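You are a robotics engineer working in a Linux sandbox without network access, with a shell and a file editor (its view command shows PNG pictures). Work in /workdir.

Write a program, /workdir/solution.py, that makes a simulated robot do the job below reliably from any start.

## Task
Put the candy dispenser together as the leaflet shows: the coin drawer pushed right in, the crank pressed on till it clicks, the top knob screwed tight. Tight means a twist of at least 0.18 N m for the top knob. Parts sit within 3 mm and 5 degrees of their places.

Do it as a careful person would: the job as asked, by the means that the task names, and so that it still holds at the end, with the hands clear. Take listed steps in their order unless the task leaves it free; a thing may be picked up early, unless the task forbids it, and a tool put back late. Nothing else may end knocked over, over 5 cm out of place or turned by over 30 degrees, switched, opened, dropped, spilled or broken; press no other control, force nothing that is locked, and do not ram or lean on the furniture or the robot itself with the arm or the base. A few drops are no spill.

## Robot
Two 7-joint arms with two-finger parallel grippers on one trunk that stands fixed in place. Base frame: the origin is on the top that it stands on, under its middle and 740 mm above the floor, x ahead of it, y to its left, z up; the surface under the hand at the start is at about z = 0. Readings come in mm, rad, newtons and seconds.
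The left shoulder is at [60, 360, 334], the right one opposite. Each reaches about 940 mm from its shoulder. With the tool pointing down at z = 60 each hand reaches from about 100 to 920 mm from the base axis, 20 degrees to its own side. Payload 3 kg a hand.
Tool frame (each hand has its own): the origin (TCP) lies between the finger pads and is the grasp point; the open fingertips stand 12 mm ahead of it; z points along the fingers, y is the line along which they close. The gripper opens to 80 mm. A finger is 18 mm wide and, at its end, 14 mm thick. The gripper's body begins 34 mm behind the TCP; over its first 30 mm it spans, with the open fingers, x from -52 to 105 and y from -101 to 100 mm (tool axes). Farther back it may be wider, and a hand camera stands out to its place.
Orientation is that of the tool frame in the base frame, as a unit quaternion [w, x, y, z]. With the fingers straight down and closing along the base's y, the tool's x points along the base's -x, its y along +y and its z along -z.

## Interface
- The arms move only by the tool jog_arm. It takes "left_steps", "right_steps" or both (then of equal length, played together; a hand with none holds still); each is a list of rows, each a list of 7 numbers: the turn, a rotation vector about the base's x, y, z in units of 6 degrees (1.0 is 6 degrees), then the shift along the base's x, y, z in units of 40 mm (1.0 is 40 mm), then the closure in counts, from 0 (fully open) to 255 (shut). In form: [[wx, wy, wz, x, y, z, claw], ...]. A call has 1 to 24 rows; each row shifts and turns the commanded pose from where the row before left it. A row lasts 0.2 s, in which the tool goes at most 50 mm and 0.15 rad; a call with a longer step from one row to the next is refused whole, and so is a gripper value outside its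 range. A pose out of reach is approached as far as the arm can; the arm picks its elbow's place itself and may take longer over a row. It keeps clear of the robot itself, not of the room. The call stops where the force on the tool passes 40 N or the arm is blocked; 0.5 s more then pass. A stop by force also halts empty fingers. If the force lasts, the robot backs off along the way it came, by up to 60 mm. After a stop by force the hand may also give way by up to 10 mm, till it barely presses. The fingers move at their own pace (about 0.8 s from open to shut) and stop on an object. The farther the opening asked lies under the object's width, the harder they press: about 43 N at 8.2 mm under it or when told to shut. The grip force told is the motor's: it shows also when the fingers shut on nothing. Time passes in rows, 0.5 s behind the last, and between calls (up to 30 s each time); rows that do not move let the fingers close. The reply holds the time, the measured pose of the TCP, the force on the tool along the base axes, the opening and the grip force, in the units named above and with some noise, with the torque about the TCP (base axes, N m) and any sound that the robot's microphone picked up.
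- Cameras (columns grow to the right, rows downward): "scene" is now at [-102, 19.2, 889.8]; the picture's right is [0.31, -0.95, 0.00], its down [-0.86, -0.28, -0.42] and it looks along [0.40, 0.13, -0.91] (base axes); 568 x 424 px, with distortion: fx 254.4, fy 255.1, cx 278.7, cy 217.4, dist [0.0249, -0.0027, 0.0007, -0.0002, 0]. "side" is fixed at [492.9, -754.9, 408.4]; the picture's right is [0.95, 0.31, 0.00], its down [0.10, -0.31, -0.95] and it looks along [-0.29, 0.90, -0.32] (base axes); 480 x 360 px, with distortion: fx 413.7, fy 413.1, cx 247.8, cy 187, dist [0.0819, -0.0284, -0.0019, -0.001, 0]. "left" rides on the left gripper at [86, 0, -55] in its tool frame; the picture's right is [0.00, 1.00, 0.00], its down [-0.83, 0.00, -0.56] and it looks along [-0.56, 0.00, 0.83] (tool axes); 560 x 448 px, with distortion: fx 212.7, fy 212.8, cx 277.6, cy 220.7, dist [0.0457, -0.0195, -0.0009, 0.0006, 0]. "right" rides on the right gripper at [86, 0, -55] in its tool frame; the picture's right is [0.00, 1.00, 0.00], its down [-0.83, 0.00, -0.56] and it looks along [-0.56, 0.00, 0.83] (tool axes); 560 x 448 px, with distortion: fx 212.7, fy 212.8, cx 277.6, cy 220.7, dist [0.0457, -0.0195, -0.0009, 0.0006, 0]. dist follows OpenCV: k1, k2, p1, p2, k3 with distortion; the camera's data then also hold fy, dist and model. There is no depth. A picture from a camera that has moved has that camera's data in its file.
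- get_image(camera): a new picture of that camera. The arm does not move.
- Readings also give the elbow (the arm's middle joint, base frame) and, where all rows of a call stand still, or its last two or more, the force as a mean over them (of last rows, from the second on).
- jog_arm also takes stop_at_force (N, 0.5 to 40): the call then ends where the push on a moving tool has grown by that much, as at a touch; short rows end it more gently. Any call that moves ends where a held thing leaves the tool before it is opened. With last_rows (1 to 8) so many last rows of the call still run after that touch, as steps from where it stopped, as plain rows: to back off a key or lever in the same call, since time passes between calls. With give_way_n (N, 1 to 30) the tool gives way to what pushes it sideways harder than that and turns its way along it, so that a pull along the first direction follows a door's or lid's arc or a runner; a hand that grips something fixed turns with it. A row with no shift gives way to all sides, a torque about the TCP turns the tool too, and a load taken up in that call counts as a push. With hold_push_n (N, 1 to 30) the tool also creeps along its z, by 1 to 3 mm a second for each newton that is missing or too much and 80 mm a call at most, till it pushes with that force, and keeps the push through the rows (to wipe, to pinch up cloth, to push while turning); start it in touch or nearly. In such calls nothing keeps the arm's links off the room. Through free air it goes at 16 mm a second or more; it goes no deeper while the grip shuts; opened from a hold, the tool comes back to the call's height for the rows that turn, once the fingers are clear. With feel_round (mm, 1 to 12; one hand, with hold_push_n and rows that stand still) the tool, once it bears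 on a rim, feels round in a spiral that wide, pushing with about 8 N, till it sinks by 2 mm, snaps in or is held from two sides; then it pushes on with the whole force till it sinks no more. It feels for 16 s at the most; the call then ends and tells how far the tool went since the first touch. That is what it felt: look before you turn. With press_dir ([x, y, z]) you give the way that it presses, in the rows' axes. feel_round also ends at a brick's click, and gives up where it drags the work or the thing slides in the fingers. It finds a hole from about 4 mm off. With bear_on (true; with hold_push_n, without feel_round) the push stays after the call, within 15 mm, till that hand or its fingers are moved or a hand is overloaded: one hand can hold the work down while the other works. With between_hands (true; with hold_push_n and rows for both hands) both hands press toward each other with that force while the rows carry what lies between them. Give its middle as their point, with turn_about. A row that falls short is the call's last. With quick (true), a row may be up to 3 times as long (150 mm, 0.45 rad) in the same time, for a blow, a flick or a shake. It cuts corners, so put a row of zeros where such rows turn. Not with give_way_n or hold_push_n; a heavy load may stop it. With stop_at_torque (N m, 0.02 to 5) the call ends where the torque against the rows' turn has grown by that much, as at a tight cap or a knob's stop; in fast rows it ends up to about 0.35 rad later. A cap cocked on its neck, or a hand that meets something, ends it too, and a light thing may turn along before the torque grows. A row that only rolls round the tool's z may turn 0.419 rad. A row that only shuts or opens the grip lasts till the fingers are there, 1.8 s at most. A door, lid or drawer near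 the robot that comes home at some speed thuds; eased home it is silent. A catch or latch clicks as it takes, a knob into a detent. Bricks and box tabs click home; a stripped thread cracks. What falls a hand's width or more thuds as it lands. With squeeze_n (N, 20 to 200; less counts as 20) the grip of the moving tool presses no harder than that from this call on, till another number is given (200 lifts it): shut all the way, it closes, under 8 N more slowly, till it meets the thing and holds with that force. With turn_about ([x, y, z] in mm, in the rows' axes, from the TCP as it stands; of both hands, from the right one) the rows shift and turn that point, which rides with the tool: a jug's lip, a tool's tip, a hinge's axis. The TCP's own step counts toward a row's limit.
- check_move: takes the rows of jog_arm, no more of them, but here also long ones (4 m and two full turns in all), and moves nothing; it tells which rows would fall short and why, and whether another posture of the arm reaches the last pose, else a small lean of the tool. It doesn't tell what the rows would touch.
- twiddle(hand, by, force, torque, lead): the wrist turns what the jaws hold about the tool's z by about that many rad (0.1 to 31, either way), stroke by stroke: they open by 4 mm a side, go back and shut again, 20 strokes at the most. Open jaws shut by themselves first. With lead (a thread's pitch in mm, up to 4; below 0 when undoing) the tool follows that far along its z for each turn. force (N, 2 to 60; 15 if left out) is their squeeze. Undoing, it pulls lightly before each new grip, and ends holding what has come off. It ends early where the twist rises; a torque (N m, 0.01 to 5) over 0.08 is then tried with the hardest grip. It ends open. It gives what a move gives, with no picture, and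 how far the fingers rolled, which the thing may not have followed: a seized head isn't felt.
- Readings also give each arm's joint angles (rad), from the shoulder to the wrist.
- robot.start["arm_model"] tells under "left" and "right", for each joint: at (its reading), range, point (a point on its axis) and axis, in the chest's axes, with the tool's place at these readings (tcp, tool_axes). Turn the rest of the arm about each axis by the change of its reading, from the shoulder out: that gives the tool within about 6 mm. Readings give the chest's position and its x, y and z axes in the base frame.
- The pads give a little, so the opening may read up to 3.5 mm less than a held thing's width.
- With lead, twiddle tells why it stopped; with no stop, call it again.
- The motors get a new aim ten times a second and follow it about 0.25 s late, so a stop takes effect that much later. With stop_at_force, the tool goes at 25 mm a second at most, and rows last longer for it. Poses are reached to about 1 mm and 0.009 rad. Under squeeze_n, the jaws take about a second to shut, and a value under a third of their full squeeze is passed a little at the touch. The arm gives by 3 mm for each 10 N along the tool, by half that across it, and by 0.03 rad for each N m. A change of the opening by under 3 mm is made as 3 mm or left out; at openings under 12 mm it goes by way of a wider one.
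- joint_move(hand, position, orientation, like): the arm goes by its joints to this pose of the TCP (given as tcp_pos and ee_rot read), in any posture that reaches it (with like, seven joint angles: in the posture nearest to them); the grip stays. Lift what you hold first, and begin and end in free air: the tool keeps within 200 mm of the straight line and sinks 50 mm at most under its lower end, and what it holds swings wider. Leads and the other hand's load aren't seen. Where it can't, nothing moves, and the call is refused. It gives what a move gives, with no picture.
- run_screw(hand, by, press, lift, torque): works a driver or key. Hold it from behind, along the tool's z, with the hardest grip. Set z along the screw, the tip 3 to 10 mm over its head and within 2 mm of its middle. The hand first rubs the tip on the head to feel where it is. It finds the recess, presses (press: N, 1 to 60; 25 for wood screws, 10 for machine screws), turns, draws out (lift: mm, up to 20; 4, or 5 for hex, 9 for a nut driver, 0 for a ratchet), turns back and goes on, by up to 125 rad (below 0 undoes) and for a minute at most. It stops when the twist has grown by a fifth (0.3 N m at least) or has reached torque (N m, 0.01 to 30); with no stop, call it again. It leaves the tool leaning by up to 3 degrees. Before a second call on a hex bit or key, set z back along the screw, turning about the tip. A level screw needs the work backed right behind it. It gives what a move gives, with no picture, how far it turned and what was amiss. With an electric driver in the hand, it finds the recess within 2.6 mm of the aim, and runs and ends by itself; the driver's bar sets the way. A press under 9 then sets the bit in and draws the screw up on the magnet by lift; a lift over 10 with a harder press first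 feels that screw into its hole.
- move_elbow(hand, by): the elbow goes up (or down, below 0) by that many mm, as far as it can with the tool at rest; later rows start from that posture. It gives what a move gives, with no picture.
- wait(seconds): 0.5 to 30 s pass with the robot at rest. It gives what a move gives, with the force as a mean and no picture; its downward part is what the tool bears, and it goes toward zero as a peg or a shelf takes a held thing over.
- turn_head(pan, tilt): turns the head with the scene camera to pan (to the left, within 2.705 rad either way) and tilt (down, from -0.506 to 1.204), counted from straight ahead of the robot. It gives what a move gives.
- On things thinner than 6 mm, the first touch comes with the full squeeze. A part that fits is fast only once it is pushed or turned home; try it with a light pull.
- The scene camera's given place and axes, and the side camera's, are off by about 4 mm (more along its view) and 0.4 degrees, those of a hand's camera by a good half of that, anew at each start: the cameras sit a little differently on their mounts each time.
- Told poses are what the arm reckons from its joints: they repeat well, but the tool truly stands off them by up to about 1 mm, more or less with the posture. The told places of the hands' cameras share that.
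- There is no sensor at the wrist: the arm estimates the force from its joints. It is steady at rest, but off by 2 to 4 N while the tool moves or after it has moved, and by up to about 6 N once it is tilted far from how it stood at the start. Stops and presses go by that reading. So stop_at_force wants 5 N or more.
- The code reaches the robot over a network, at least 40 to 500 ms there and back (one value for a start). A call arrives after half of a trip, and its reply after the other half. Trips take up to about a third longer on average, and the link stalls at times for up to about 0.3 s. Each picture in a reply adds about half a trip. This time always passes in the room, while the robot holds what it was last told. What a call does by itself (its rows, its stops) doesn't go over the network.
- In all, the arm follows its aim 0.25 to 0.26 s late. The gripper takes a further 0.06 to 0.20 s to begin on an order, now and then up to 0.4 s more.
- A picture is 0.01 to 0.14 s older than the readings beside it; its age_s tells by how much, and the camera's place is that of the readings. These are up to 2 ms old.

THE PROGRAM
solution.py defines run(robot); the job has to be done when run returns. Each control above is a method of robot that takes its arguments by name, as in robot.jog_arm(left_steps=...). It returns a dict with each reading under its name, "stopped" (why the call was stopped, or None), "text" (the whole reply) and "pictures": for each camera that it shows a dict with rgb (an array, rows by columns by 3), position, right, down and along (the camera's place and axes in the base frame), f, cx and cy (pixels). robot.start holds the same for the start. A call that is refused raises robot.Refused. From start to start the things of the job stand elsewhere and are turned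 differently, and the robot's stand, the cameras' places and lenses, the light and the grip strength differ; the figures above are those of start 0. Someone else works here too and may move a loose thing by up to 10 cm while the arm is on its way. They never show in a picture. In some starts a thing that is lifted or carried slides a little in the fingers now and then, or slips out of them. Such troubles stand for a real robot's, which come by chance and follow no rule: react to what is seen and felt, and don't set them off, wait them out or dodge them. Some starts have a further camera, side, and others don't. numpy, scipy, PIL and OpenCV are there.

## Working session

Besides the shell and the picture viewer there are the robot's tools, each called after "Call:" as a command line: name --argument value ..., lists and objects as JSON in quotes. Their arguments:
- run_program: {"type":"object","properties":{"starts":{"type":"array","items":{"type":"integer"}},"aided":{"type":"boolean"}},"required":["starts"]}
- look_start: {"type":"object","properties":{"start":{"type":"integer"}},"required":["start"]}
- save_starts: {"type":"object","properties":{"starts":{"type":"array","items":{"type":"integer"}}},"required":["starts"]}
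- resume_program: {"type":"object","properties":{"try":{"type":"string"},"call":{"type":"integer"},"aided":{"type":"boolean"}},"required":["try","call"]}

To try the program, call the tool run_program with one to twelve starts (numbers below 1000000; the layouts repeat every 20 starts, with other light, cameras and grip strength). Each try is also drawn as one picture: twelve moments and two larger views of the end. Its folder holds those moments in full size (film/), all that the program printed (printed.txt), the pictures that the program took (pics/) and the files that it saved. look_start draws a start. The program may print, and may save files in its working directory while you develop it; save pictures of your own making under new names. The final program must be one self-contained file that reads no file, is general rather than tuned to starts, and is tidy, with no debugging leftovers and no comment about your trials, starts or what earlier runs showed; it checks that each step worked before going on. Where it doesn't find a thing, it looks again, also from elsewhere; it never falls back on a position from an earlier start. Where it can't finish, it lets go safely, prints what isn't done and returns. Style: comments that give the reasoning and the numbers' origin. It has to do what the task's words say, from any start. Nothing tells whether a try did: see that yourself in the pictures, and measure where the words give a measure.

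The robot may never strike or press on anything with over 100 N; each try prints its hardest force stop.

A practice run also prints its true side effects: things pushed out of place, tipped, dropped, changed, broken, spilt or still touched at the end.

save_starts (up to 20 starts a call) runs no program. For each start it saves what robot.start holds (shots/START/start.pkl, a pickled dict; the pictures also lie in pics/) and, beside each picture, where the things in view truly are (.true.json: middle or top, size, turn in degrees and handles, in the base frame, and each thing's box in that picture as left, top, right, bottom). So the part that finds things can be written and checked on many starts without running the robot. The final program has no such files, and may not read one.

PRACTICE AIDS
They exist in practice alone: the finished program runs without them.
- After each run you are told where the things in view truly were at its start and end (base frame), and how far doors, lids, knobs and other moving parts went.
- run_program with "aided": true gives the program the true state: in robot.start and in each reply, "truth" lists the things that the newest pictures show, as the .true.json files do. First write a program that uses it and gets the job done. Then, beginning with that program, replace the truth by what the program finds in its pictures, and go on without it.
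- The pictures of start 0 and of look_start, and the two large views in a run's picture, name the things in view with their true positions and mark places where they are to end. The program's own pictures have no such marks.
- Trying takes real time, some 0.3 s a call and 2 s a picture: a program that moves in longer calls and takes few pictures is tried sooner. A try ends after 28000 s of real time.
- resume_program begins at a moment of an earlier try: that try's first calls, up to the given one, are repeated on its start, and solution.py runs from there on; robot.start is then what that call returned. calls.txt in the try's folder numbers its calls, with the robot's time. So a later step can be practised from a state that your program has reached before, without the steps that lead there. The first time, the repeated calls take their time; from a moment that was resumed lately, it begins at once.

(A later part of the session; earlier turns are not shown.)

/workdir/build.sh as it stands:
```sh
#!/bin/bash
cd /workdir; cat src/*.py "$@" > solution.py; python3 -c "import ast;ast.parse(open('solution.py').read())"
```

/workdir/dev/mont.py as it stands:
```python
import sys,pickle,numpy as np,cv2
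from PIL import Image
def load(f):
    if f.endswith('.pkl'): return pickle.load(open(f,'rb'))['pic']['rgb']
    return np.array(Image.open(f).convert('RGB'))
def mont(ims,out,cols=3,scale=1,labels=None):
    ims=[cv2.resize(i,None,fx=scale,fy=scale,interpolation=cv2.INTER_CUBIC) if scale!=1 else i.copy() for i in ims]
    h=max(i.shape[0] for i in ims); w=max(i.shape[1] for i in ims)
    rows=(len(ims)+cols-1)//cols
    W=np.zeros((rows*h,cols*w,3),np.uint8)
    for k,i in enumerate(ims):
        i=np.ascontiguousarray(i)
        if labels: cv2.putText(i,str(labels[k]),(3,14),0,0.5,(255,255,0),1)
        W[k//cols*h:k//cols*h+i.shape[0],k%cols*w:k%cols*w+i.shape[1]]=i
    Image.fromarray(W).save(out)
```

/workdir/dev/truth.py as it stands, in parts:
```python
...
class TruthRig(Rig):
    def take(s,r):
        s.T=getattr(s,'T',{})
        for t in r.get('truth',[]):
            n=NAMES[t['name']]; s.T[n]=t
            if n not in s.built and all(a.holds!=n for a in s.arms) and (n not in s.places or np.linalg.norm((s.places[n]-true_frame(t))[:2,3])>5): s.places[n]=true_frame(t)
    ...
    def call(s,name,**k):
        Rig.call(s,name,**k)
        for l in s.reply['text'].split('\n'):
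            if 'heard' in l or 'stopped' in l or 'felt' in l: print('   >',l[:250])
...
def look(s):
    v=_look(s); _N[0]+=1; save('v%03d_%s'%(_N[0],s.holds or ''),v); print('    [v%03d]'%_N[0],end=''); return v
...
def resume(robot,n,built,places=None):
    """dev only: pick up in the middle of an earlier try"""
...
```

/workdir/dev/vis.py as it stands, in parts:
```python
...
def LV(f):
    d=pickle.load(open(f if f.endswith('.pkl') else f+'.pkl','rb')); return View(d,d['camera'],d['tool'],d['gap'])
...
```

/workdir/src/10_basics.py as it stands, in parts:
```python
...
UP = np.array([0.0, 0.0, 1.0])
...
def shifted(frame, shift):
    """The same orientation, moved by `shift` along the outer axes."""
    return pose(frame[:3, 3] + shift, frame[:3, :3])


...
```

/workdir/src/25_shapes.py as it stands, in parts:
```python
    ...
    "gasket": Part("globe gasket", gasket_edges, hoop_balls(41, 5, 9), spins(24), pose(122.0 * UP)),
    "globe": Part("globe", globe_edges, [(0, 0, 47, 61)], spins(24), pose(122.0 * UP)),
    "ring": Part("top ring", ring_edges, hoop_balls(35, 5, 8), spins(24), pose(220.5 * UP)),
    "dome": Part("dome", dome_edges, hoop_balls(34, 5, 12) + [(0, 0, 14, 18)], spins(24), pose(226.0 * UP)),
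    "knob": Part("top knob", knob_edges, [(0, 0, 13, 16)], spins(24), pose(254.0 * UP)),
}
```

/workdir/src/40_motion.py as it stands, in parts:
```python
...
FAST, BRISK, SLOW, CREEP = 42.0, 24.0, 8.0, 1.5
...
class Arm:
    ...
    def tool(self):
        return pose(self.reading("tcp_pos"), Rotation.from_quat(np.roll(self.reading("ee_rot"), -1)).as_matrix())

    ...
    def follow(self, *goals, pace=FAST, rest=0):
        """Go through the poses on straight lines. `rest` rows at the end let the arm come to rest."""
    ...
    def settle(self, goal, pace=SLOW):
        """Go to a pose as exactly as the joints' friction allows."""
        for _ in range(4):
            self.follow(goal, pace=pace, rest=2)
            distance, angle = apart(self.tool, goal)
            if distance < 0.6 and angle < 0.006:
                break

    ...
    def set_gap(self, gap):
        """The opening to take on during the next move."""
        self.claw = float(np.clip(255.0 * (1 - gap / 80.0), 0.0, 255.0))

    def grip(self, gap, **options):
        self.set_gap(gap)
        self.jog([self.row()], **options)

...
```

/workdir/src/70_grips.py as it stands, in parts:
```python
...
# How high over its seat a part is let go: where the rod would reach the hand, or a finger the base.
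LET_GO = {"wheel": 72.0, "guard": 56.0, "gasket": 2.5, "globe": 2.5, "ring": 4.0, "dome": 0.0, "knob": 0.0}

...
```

```bash
cd /workdir && head -24 runs/018_start16/printed.txt; cat > /tmp/a.py <<'E'
exec(open('/workdir/dev/vis.py').read())
F=sorted(glob.glob('runs/018_start16/v*.pkl')); print([f.split('/')[-1] for f in F])
ims=[LV(F[i]).rgb[::-1,::-1] for i in (1,4,5,11,15,16,18,19,20)]
mont(ims,'pics/m1.png',3,0.9)
E
python3 /tmp/a.py
```

```text
== globe 202.9
    [v001] take globe right lean 0 [373.4 260.9  -0. ] (0.41438218325210135, 8.371321604772271e-11) 0.76 388
  gap 67.2 [0.  0.  0.5] 39.4
    [v002]  in hand globe [ 0.48  0.13 -0.24] [-0.1  -0.13  0.  ] 0.64 362 67.2
    [v003]    [v004]  base [410.61  65.84  -0.22] -112.42441954906367 0.59 818
  rod [-0.18  0.06  0.  ] 0.79 88
  in hand globe [ 0.53  0.17 -0.26] [-0.12 -0.34  0.  ] 0.55 360 67.2
    [v005]  base [409.86  65.58  -0.27] -112.21462451615803 0.92 160
  in hand globe [ 0.61  0.07 -0.23] [-0.16 -0.25  0.  ] 0.5 361 67.2
   over [  0.18   0.13 134.52] [ 0.3 -0.6 -1.6]
   down False [  0.02   0.28 126.22] [ 0.6 -0.4  1. ]
    [v006]  seated [0.16 0.42 3.76] [-0.23  0.38 -0.  ] 0.58 392
== ring 252.6
    [v007] take ring left lean 0 [ 328.96 -136.27    0.  ] (1.0725053265219522, 8.812561391428851e-11) 0.99 157
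  gap 5.8 [ 2.  -0.3  1. ] 38.8
    [v008]  in hand ring [-0.48  0.36 -0.33] [-0.09 -0.04 -0.  ] 0.54 108 5.8
    [v009]    [v010]  base [409.41  65.18   0.18] -112.95133027152441 0.39 764
  rod [ 0.26  0.77 -0.  ] 0.83 88
  in hand ring [-0.7   0.42 -0.02] [-0.34  0.1  -0.  ] 0.6 108 5.8
    [v011]  base [409.8   65.15  -0.23] -112.61630291184879 0.6 362
  in hand ring [-0.02  0.02  0.  ] [ 0.07 -0.06 -0.  ] 0.58 108 5.8
   over [ -0.55   0.01 234.31] [ 1.1  0.1 -0.3]
   > stopped in row 8 (left hand): the force on the tool changed by as much as was asked; the commanded pose now lies on the row's line, as far along as the tool got
   down True [ -0.06   0.65 226.91] [1.2 0.3 0.1]
['v001_.pkl', 'v002_globe.pkl', 'v003_globe.pkl', 'v004_globe.pkl', 'v005_globe.pkl', 'v006_.pkl', 'v007_.pkl', 'v008_ring.pkl', 'v009_ring.pkl', 'v010_ring.pkl', 'v011_ring.pkl', 'v012_.pkl', 'v013_.pkl', 'v014_dome.pkl', 'v015_dome.pkl', 'v016_dome.pkl', 'v017_.pkl', 'v018_.pkl', 'v019_knob.pkl', 'v020_knob.pkl', 'v021_knob.pkl']
```

View /workdir/pics/m1.png

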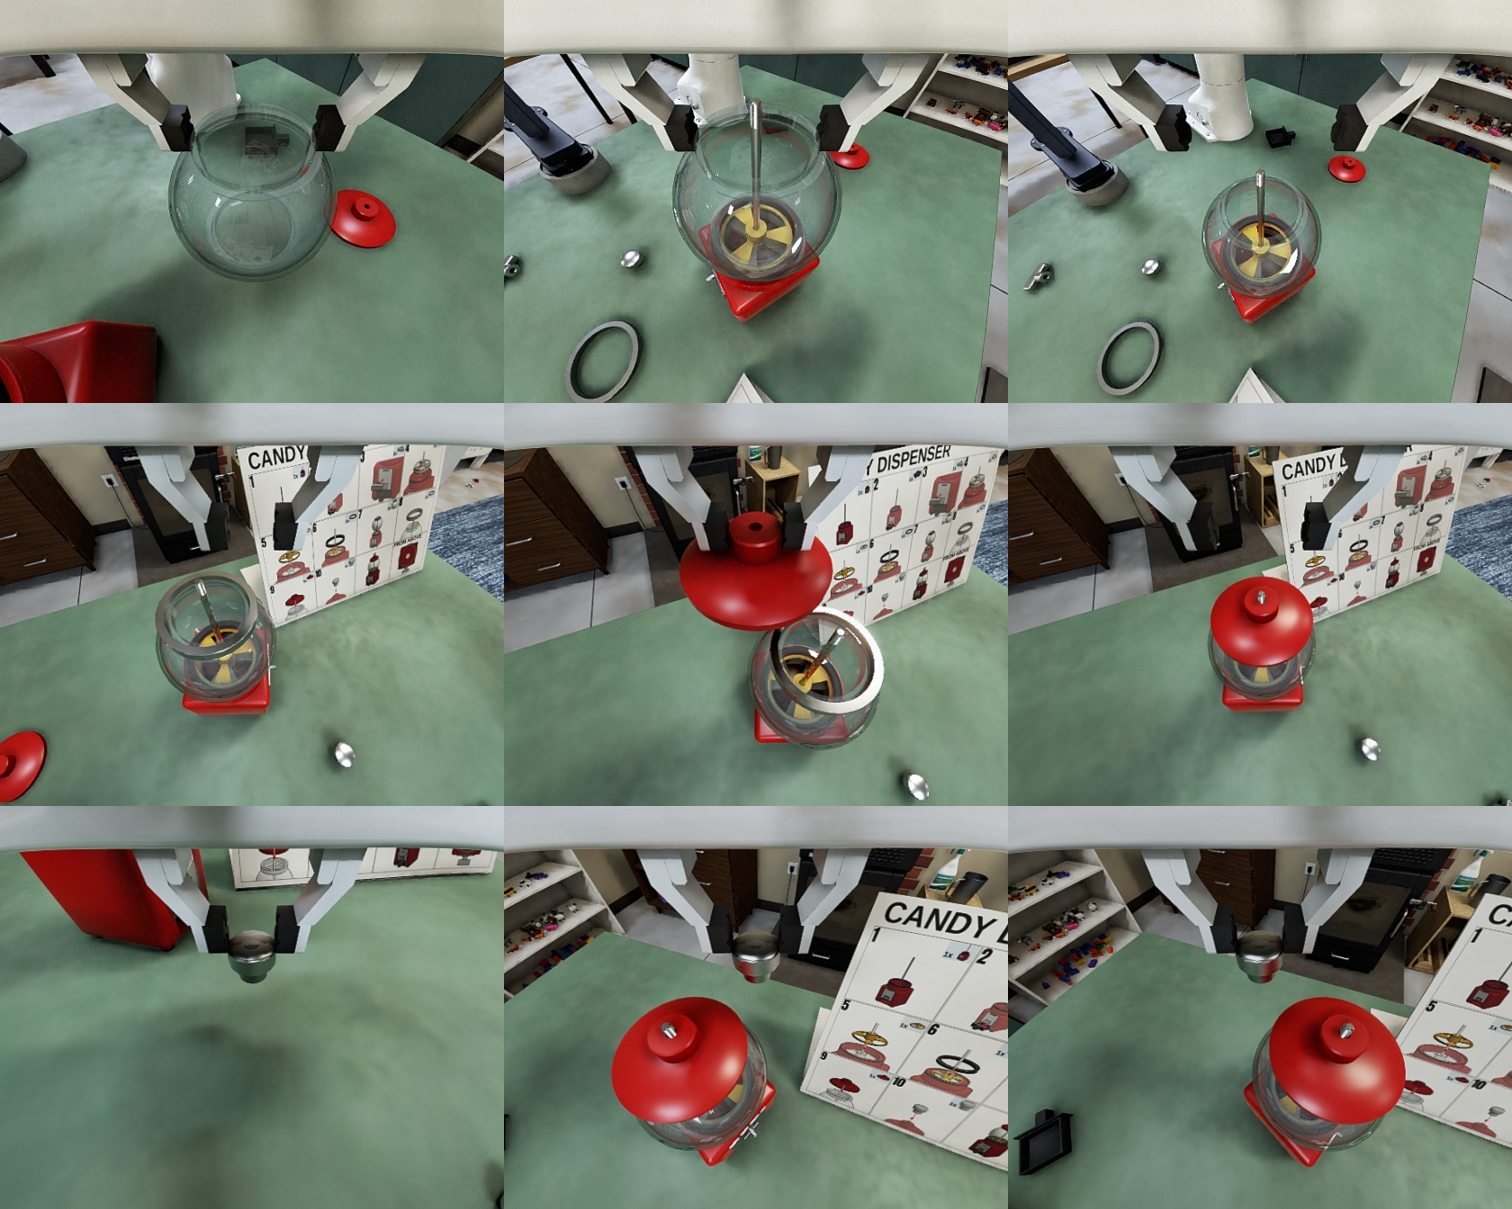

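```bash
cd /workdir && tail -8 runs/018_start16/calls.txt | cut -c1-200; sed -i 's/spins(24), pose(220.5 \* UP)/spins(24), pose(224.5 * UP)/; s/spins(24), pose(226.0 \* UP)/spins(24), pose(231.0 * UP)/; s/spins(24), pose(254.0 \* UP)/spins(24), pose(259.0 * UP)/; s/\[(0, 0, 47, 61)\], spins(24), pose(122.0 \* UP)/[(0, 0, 47, 61)], spins(24), pose(126.5 * UP)/' src/25_shapes.py; sed -i 's/"globe": 2.5, "ring": 4.0/"globe": 0.0, "ring": 3.0/' src/70_grips.py
cat > dev/e11.py <<'E'
def run(robot):
    g=resume(robot,16,['wheel','guard','gasket','globe','ring','dome']); a=g.arms[0]
    print(robot.start['text']); a.look(); print(g.T['knob'],g.T['globe'],g.T['ring'],g.T['dome'],sep='\n')
    a.grip(45); t=a.tool; t[2,3]=264.5+20.3; a.settle(t); a.look()
    for k in range(3):
        g.call('twiddle',hand=a.name,by=12,force=20,torque=0.25,lead=1.0); print(g.reply['text']); a.look(); print(g.T['knob'],g.T['base'])
    a.holds=None; a.set_gap(a.gap); a.follow(shifted(a.tool,60*UP),pace=SLOW); a.look()
E
./build.sh dev/truth.py dev/e11.py
```

```text
217 389.4 s check_move
218 391.3 s jog_arm
219 393.0 s jog_arm
220 393.4 s get_image
221 395.9 s jog_arm
222 396.4 s get_image
223 398.1 s jog_arm
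224 399.8 s jog_arm
```

Call:
resume_program --try "runs/018_start16" --call 224 --aided true

```text
start 16: the program ran to its end; ended at 552 s after 15 calls; force stops 0; side effects: none; picture: runs/019_start16/film.png
truly, at the start (base frame, mm): candy dispenser base middle [409.0, 64.0, 134.0], turned -22.0 degrees; dispensing wheel middle [164.0, -57.0, 11.0], turned 81.0 degrees; guard plate middle [331.0, -354.0, 9.0], turned 158.0 degrees; globe gasket middle [238.0, 99.0, 5.0], turned -83.0 degrees; dispenser globe middle [373.0, 261.0, 53.0], turned -82.0 degrees; top ring middle [330.0, -136.0, 6.0], turned 21.0 degrees; dispenser dome middle [421.0, 407.0, 14.0], turned -62.0 degrees; coin drawer middle [222.0, 404.0, 11.0], turned 144.0 degrees; dispenser crank middle [108.0, -170.0, 9.0], turned -55.0 degrees; top knob middle [251.0, -43.0, 13.0], turned -52.0 degrees; leaflet middle [573.0, -250.0, 133.0], turned -89.0 degrees
truly, at the end (base frame, mm): candy dispenser base middle [409.0, 64.0, 134.0], turned -22.0 degrees; dispensing wheel middle [410.0, 67.0, 111.0], turned 96.0 degrees; guard plate middle [410.0, 67.0, 131.0], turned -24.0 degrees; globe gasket middle [411.0, 67.0, 127.0], turned -109.0 degrees; dispenser globe middle [411.0, 66.0, 179.0], turned -99.0 degrees; top ring middle [410.0, 66.0, 230.0], turned 36.0 degrees; dispenser dome middle [410.0, 66.0, 245.0], turned -118.0 degrees; coin drawer middle [222.0, 404.0, 11.0], turned 144.0 degrees; dispenser crank middle [108.0, -170.0, 9.0], turned -55.0 degrees; top knob middle [410.0, 66.0, 272.0], turned 75.0 degrees; leaflet middle [573.0, -250.0, 133.0], turned -89.0 degrees
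], 'yaw': 10.0, 'tilt': 0, 'foot_top_z': [263.0, 288.0]} {'name': 'candy dispenser base', 'centre': [409.0, 64.0, 134.0], 'size': [112.0, 117.0, 268.0], 'yaw': -22.0, 'tilt': 0, 'foot_top_z': [0.0, 268.0]}
clock: 504.1
left_tcp_pos: [409.8, 65.8, 282.7]
left_ee_rot: [0.001, 0.725, 0.688, -0.001]
left_wrist_force: [1.2, 0.5, -0.7]
left_mean force: [1.2, 0.36, -0.65]
left_moment: [0.01, 0.2, -0.1]
left_finger_gap: 41.8
left_grip_force: 0.1
left_joint angles: [1.126, -0.23, -0.419, 2.44, -0.115, 0.913, -0.836]
left_elbow: [91.1, 373.0, 659.0]
right_tcp_pos: [290.6, -639.1, 469.8]
right_ee_rot: [0.0, 0.423, 0.906, 0.0]
right_wrist_force: [1.2, 0.0, 0.0]
right_mean force: [1.19, 0.09, -0.04]
right_moment: [0.01, 0.2, 0.06]
right_finger_gap: 80.0
right_grip_force: 0.0
right_joint angles: [-0.806, -0.623, -0.056, 2.307, -0.031, 1.456, 0.024]
right_elbow: [-24.1, -277.9, 639.0]
chest position: [-0.1, 0.1, 333.9]
chest axes: [[1.0, 0.0, 0.0], [0.0, 1.0, 0.0], [0.0, 0.0, 1.0]]
head pan, tilt: [-0.024, 1.098]
fingers rolled: 12.008
strokes: 6
    [v004]{'name': 'top knob', 'centre': [410.0, 66.0, 274.0], 'size': [28.0, 28.0, 25.0], 'yaw': 43.0, 'tilt': 0, 'foot_top_z': [261.0, 286.0]} {'name': 'candy dispenser base', 'centre': [409.0, 64.0, 134.0], 'size': [112.0, 117.0, 268.0], 'yaw': -22.0, 'tilt': 0, 'foot_top_z': [0.0, 268.0]}
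clock: 547.8
left_tcp_pos: [409.5, 66.0, 280.8]
left_ee_rot: [-0.002, 0.863, -0.505, -0.002]
left_wrist_force: [2.0, 0.4, -0.1]
left_mean force: [1.63, 0.43, -0.37]
left_moment: [0.07, 0.26, -0.06]
left_finger_gap: 41.8
left_grip_force: 0.1
left_joint angles: [1.393, -0.262, -0.677, 2.436, -0.208, 0.927, -3.342]
left_elbow: [107.0, 389.0, 656.1]
right_tcp_pos: [290.6, -639.1, 469.8]
right_ee_rot: [0.0, 0.423, 0.906, 0.0]
right_wrist_force: [0.2, -0.2, -0.5]
right_mean force: [0.39, -0.12, -0.46]
right_moment: [-0.07, 0.1, 0.07]
right_finger_gap: 80.0
right_grip_force: 0.1
right_joint angles: [-0.806, -0.623, -0.056, 2.307, -0.031, 1.456, 0.024]
right_elbow: [-25.0, -278.0, 638.9]
chest position: [-0.1, 0.1, 333.9]
chest axes: [[1.0, 0.0, 0.0], [0.0, 1.0, 0.0], [0.0, 0.0, 1.0]]
head pan, tilt: [-0.024, 1.098]
fingers rolled: 12.008
strokes: 5
    [v005]{'name': 'top knob', 'centre': [410.0, 66.0, 272.0], 'size': [28.0, 28.0, 25.0], 'yaw': 75.0, 'tilt': 0, 'foot_top_z': [259.0, 284.0]} {'name': 'candy dispenser base', 'centre': [409.0, 64.0, 134.0], 'size': [112.0, 117.0, 268.0], 'yaw': -22.0, 'tilt': 0, 'foot_top_z': [0.0, 268.0]}
    [v006]
```

```bash
cd /workdir && tail -7 runs/019_start16/calls.txt | cut -c1-200
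cat > dev/e11.py <<'E'
def run(robot):
    g=resume(robot,16,['wheel','guard','gasket','globe','ring','dome']); a=g.arms[0]
    for k in range(2):
        g.call('twiddle',hand=a.name,by=8,force=20,torque=0.25,lead=1.0); print([l for l in g.reply['text'].split('\n') if not l.startswith(('right','chest','head','left_elbow'))]); print({k:v for k,v in g.reply.items() if not k.startswith(('left','right','chest','head','text'))}); a.look(); print(g.T['knob'],g.T['base'])
    a.holds=None; a.set_gap(a.gap); a.follow(shifted(a.tool,60*UP),pace=SLOW); a.look()
E
./build.sh dev/truth.py dev/e11.py
```

```text
233 450.9 s get_image
234 504.1 s twiddle
235 504.5 s get_image
236 547.8 s twiddle
237 548.2 s get_image
238 550.9 s jog_arm
239 551.3 s get_image
```

Call:
resume_program --try "runs/019_start16" --call 237 --aided true

```text
start 16: the program ran to its end; ended at 612 s after 7 calls; force stops 0; side effects: none; picture: runs/020_start16/film.png
truly, at the start (base frame, mm): candy dispenser base middle [409.0, 64.0, 134.0], turned -22.0 degrees; dispensing wheel middle [164.0, -57.0, 11.0], turned 81.0 degrees; guard plate middle [331.0, -354.0, 9.0], turned 158.0 degrees; globe gasket middle [238.0, 99.0, 5.0], turned -83.0 degrees; dispenser globe middle [373.0, 261.0, 53.0], turned -82.0 degrees; top ring middle [330.0, -136.0, 6.0], turned 21.0 degrees; dispenser dome middle [421.0, 407.0, 14.0], turned -62.0 degrees; coin drawer middle [222.0, 404.0, 11.0], turned 144.0 degrees; dispenser crank middle [108.0, -170.0, 9.0], turned -55.0 degrees; top knob middle [251.0, -43.0, 13.0], turned -52.0 degrees; leaflet middle [573.0, -250.0, 133.0], turned -89.0 degrees
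truly, at the end (base frame, mm): candy dispenser base middle [409.0, 64.0, 134.0], turned -22.0 degrees; dispensing wheel middle [410.0, 67.0, 111.0], turned 96.0 degrees; guard plate middle [410.0, 67.0, 131.0], turned -24.0 degrees; globe gasket middle [411.0, 67.0, 127.0], turned -109.0 degrees; dispenser globe middle [411.0, 66.0, 178.0], turned -99.0 degrees; top ring middle [410.0, 66.0, 229.0], turned 36.0 degrees; dispenser dome middle [410.0, 66.0, 245.0], turned -118.0 degrees; coin drawer middle [222.0, 404.0, 11.0], turned 144.0 degrees; dispenser crank middle [108.0, -170.0, 9.0], turned -55.0 degrees; top knob middle [410.0, 66.0, 271.0], turned -32.0 degrees; leaflet middle [573.0, -250.0, 133.0], turned -89.0 degrees
wist at the wrist rose to the torque asked for
['clock: 608.5', 'left_tcp_pos: [409.8, 65.5, 281.3]', 'left_ee_rot: [0.0, 0.695, 0.719, 0.0]', 'left_wrist_force: [0.9, -0.2, -0.5]', 'left_mean force: [1.08, -0.06, -0.58]', 'left_moment: [0.05, 0.15, -0.19]', 'left_finger_gap: 41.5', 'left_grip_force: 0.0', 'left_joint angles: [1.121, -0.225, -0.414, 2.44, -0.113, 0.911, -0.749]', 'fingers rolled: 2.635', 'strokes: 5', 'stopped: the twist at the wrist rose to the torque asked for']
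{'stopped': 'the twist at the wrist rose to the torque asked for', 'clock': 608.5, 'fingers rolled': 2.635, 'strokes': 5, 'truth': [{'name': 'candy dispenser base', 'centre': [409.0, 64.0, 134.0], 'size': [112.0, 117.0, 268.0], 'yaw': -22.0, 'tilt': 0, 'foot_top_z': [0.0, 268.0]}, {'name': 'dispensing wheel', 'centre': [410.0, 67.0, 111.0], 'size': [79.0, 79.0, 22.0], 'yaw': 96.0, 'tilt': 0, 'foot_top_z': [100.0, 122.0]}, {'name': 'guard plate', 'centre': [410.0, 67.0, 131.0], 'size': [79.0, 79.0, 18.0], 'yaw': -24.0, 'tilt': 0, 'foot_top_z': [122.0, 140.0]}, {'name': 'globe gasket', 'centre': [411.0, 67.0, 127.0], 'size': [96.0, 96.0, 10.0], 'yaw': -109.0, 'tilt': 0, 'foot_top_z': [122.0, 132.0]}, {'name': 'dispenser globe', 'centre': [411.0, 66.0, 178.0], 'size': [121.0, 121.0, 105.0], 'yaw': -99.0, 'tilt': 0, 'foot_top_z': [126.0, 231.0]}, {'name': 'top ring', 'centre': [410.0, 66.0, 229.0], 'size': [82.0, 82.0, 11.0], 'yaw': 36.0, 'tilt': 0, 'foot_top_z': [224.0, 235.0]}, {'name': 'dispenser dome', 'centre': [410.0, 66.0, 245.0], 'size': [91.0, 91.0, 28.0], 'yaw': -118.0, 'tilt': 0, 'foot_top_z': [231.0, 259.0]}, {'name': 'coin drawer', 'centre': [222.0, 404.0, 11.0], 'size': [68.0, 81.0, 22.0], 'yaw': 144.0, 'tilt': 0, 'foot_top_z': [0.0, 22.0]}, {'name': 'dispenser crank', 'centre': [108.0, -170.0, 9.0], 'size': [46.0, 18.0, 28.0], 'yaw': -55.0, 'tilt': 101, 'foot_top_z': [-3.0, 20.0]}, {'name': 'top knob', 'centre': [410.0, 66.0, 271.0], 'size': [28.0, 28.0, 25.0], 'yaw': -32.0, 'tilt': 0, 'foot_top_z': [259.0, 284.0]}, {'name': 'leaflet', 'centre': [573.0, -250.0, 133.0], 'size': [420.0, 193.0, 265.0], 'yaw': -89.0, 'tilt': 0, 'foot_top_z': [0.0, 265.0]}], 'pictures': {}}
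    [v002]{'name': 'top knob', 'centre': [410.0, 66.0, 271.0], 'size': [28.0, 28.0, 25.0], 'yaw': -32.0, 'tilt': 0, 'foot_top_z': [259.0, 284.0]} {'name': 'candy dispenser base', 'centre': [409.0, 64.0, 134.0], 'size': [112.0, 117.0, 268.0], 'yaw': -22.0, 'tilt': 0, 'foot_top_z': [0.0, 268.0]}
    [v003]
```

```bash
cd /workdir && cut -c1-520 runs/020_start16/printed.txt | grep -v "^{'stopped" | head
```

```text
   > stopped: the twist at the wrist rose to the torque asked for
['clock: 573.1', 'left_tcp_pos: [409.6, 65.8, 280.3]', 'left_ee_rot: [-0.001, 0.846, 0.533, 0.001]', 'left_wrist_force: [1.9, -0.2, 0.2]', 'left_mean force: [1.83, -0.16, 0.33]', 'left_moment: [0.06, 0.26, -0.16]', 'left_finger_gap: 41.8', 'left_grip_force: 0.1', 'left_joint angles: [1.206, -0.232, -0.496, 2.44, -0.143, 0.915, -1.208]', 'fingers rolled: 1.484', 'strokes: 3', 'stopped: the twist at the wrist rose to the torque asked for']
    [v001]{'name': 'top knob', 'centre': [410.0, 66.0, 271.0], 'size': [28.0, 28.0, 25.0], 'yaw': -34.0, 'tilt': 0, 'foot_top_z': [259.0, 284.0]} {'name': 'candy dispenser base', 'centre': [409.0, 64.0, 134.0], 'size': [112.0, 117.0, 268.0], 'yaw': -22.0, 'tilt': 0, 'foot_top_z': [0.0, 268.0]}
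   > stopped: the twist at the wrist rose to the torque asked for
['clock: 608.5', 'left_tcp_pos: [409.8, 65.5, 281.3]', 'left_ee_rot: [0.0, 0.695, 0.719, 0.0]', 'left_wrist_force: [0.9, -0.2, -0.5]', 'left_mean force: [1.08, -0.06, -0.58]', 'left_moment: [0.05, 0.15, -0.19]', 'left_finger_gap: 41.5', 'left_grip_force: 0.0', 'left_joint angles: [1.121, -0.225, -0.414, 2.44, -0.113, 0.911, -0.749]', 'fingers rolled: 2.635', 'strokes: 5', 'stopped: the twist at the wrist rose to the torque asked for']
    [v002]{'name': 'top knob', 'centre': [410.0, 66.0, 271.0], 'size': [28.0, 28.0, 25.0], 'yaw': -32.0, 'tilt': 0, 'foot_top_z': [259.0, 284.0]} {'name': 'candy dispenser base', 'centre': [409.0, 64.0, 134.0], 'size': [112.0, 117.0, 268.0], 'yaw': -22.0, 'tilt': 0, 'foot_top_z': [0.0, 268.0]}
    [v003]
```

```bash
cd /workdir && cat > dev/e11.py <<'E'
def run(robot):
    g=resume(robot,16,['wheel','guard','gasket','globe','ring','dome']); a=g.arms[0]
    for tq in (0.07,0.12,0.18,0.25,0.32,0.4,0.5,0.65,0.8):
        g.call('twiddle',hand=a.name,by=4,force=40,torque=tq,lead=1.0); r=g.reply; g.take(r)
        print(tq,r['fingers rolled'],r['strokes'],r['left_moment'],[(g.T[k]['yaw'],g.T[k]['foot_top_z'][0]) for k in ('knob','base','dome','globe')],a.tool[:3,3])
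    a.holds=None; a.set_gap(a.gap); a.follow(shifted(a.tool,60*UP),pace=SLOW)
E
./build.sh dev/truth.py dev/e11.py
```

```text
(no output)
```

Call:
resume_program --try "runs/019_start16" --call 237 --aided true

```text
start 16: the program ran to its end; ended at 705 s after 11 calls; force stops 0; side effects: none; picture: runs/021_start16/film.png
truly, at the start (base frame, mm): candy dispenser base middle [409.0, 64.0, 134.0], turned -22.0 degrees; dispensing wheel middle [164.0, -57.0, 11.0], turned 81.0 degrees; guard plate middle [331.0, -354.0, 9.0], turned 158.0 degrees; globe gasket middle [238.0, 99.0, 5.0], turned -83.0 degrees; dispenser globe middle [373.0, 261.0, 53.0], turned -82.0 degrees; top ring middle [330.0, -136.0, 6.0], turned 21.0 degrees; dispenser dome middle [421.0, 407.0, 14.0], turned -62.0 degrees; coin drawer middle [222.0, 404.0, 11.0], turned 144.0 degrees; dispenser crank middle [108.0, -170.0, 9.0], turned -55.0 degrees; top knob middle [251.0, -43.0, 13.0], turned -52.0 degrees; leaflet middle [573.0, -250.0, 133.0], turned -89.0 degrees
truly, at the end (base frame, mm): candy dispenser base middle [415.0, 74.0, 134.0], turned 149.0 degrees; dispensing wheel middle [414.0, 72.0, 111.0], turned -95.0 degrees; guard plate middle [414.0, 72.0, 131.0], turned 146.0 degrees; globe gasket middle [413.0, 72.0, 127.0], turned 62.0 degrees; dispenser globe middle [412.0, 72.0, 178.0], turned 72.0 degrees; top ring middle [413.0, 72.0, 229.0], turned -153.0 degrees; dispenser dome middle [414.0, 72.0, 245.0], turned 53.0 degrees; coin drawer middle [222.0, 404.0, 11.0], turned 144.0 degrees; dispenser crank middle [108.0, -170.0, 9.0], turned -55.0 degrees; top knob middle [414.0, 72.0, 271.0], turned 117.0 degrees; leaflet middle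 [573.0, -250.0, 133.0], turned -89.0 degrees
   > stopped: the twist at the wrist rose to the torque asked for
0.07 0.593 3 [0.17, 0.15, -0.02] [(5.0, 259.0), (-22.0, 0.0), (-118.0, 231.0), (-99.0, 126.0)] [409.5  65.7 280.1]
   > stopped: the twist at the wrist rose to the torque asked for
0.12 0.192 2 [0.08, 0.04, -0.03] [(-20.0, 259.0), (-22.0, 0.0), (-118.0, 231.0), (-99.0, 126.0)] [409.4  65.9 279.9]
   > stopped: the twist at the wrist rose to the torque asked for
0.18 0.192 2 [-0.04, 0.22, -0.12] [(-34.0, 259.0), (-22.0, 0.0), (-118.0, 231.0), (-99.0, 126.0)] [409.5  66.  279.8]
   > stopped: the twist at the wrist rose to the torque asked for
0.25 0.0 2 [-0.22, 0.05, -0.14] [(-34.0, 259.0), (-22.0, 0.0), (-118.0, 231.0), (-99.0, 126.0)] [409.5  66.  279.7]
   > stopped: the twist at the wrist rose to the torque asked for
0.32 0.017 2 [0.05, 0.27, -0.17] [(-44.0, 259.0), (-22.0, 0.0), (-118.0, 231.0), (-99.0, 126.0)] [409.6  66.  279.7]
   > stopped: the twist at the wrist rose to the torque asked for
0.4 0.017 2 [0.1, 0.2, -0.2] [(-47.0, 259.0), (-22.0, 0.0), (-118.0, 231.0), (-99.0, 126.0)] [409.8  66.  280. ]
   > stopped: the twist at the wrist rose to the torque asked for
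0.5 0.611 2 [0.16, 0.11, -0.06] [(-48.0, 259.0), (-22.0, 0.0), (-118.0, 231.0), (-99.0, 126.0)] [409.7  65.7 280.6]
0.65 3.997 2 [0.04, 0.06, -0.15] [(-178.0, 259.0), (-147.0, 0.0), (117.0, 231.0), (136.0, 126.0)] [410.5  67.6 282.2]
0.8 3.997 3 [-0.2, 0.35, -0.06] [(117.0, 259.0), (149.0, 0.0), (53.0, 231.0), (72.0, 126.0)] [409.2  67.8 283.2]
```

```bash
cd /workdir && ls && cat build.sh && wc -l src/*.py dev/*.py
```

```text
build.sh
dev
pics
runs
shots
solution.py
src
start0
#!/bin/bash
cd /workdir; cat src/*.py "$@" > solution.py; python3 -c "import ast;ast.parse(open('solution.py').read())"
   100 src/10_basics.py
   358 src/20_edges.py
   165 src/25_shapes.py
   132 src/30_arms.py
   298 src/40_motion.py
    83 src/50_rig.py
   118 src/70_grips.py
    96 src/75_plans.py
   162 src/80_steps.py
    51 dev/ba.py
    16 dev/e1.py
    30 dev/e10.py
     6 dev/e11.py
    32 dev/e2.py
    23 dev/e3.py
    46 dev/e4.py
    16 dev/e5.py
    22 dev/e6.py
    19 dev/e7.py
    39 dev/e8.py
    38 dev/e9.py
    23 dev/fake.py
    29 dev/geo.py
    29 dev/kin.py
     7 dev/lay.py
   109 dev/models.py
    15 dev/mont.py
    66 dev/rig0.py
    18 dev/t1.py
    51 dev/truth.py
    39 dev/vis.py
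    13 dev/why.py
    50 dev/xlib.py
  2299 total
```

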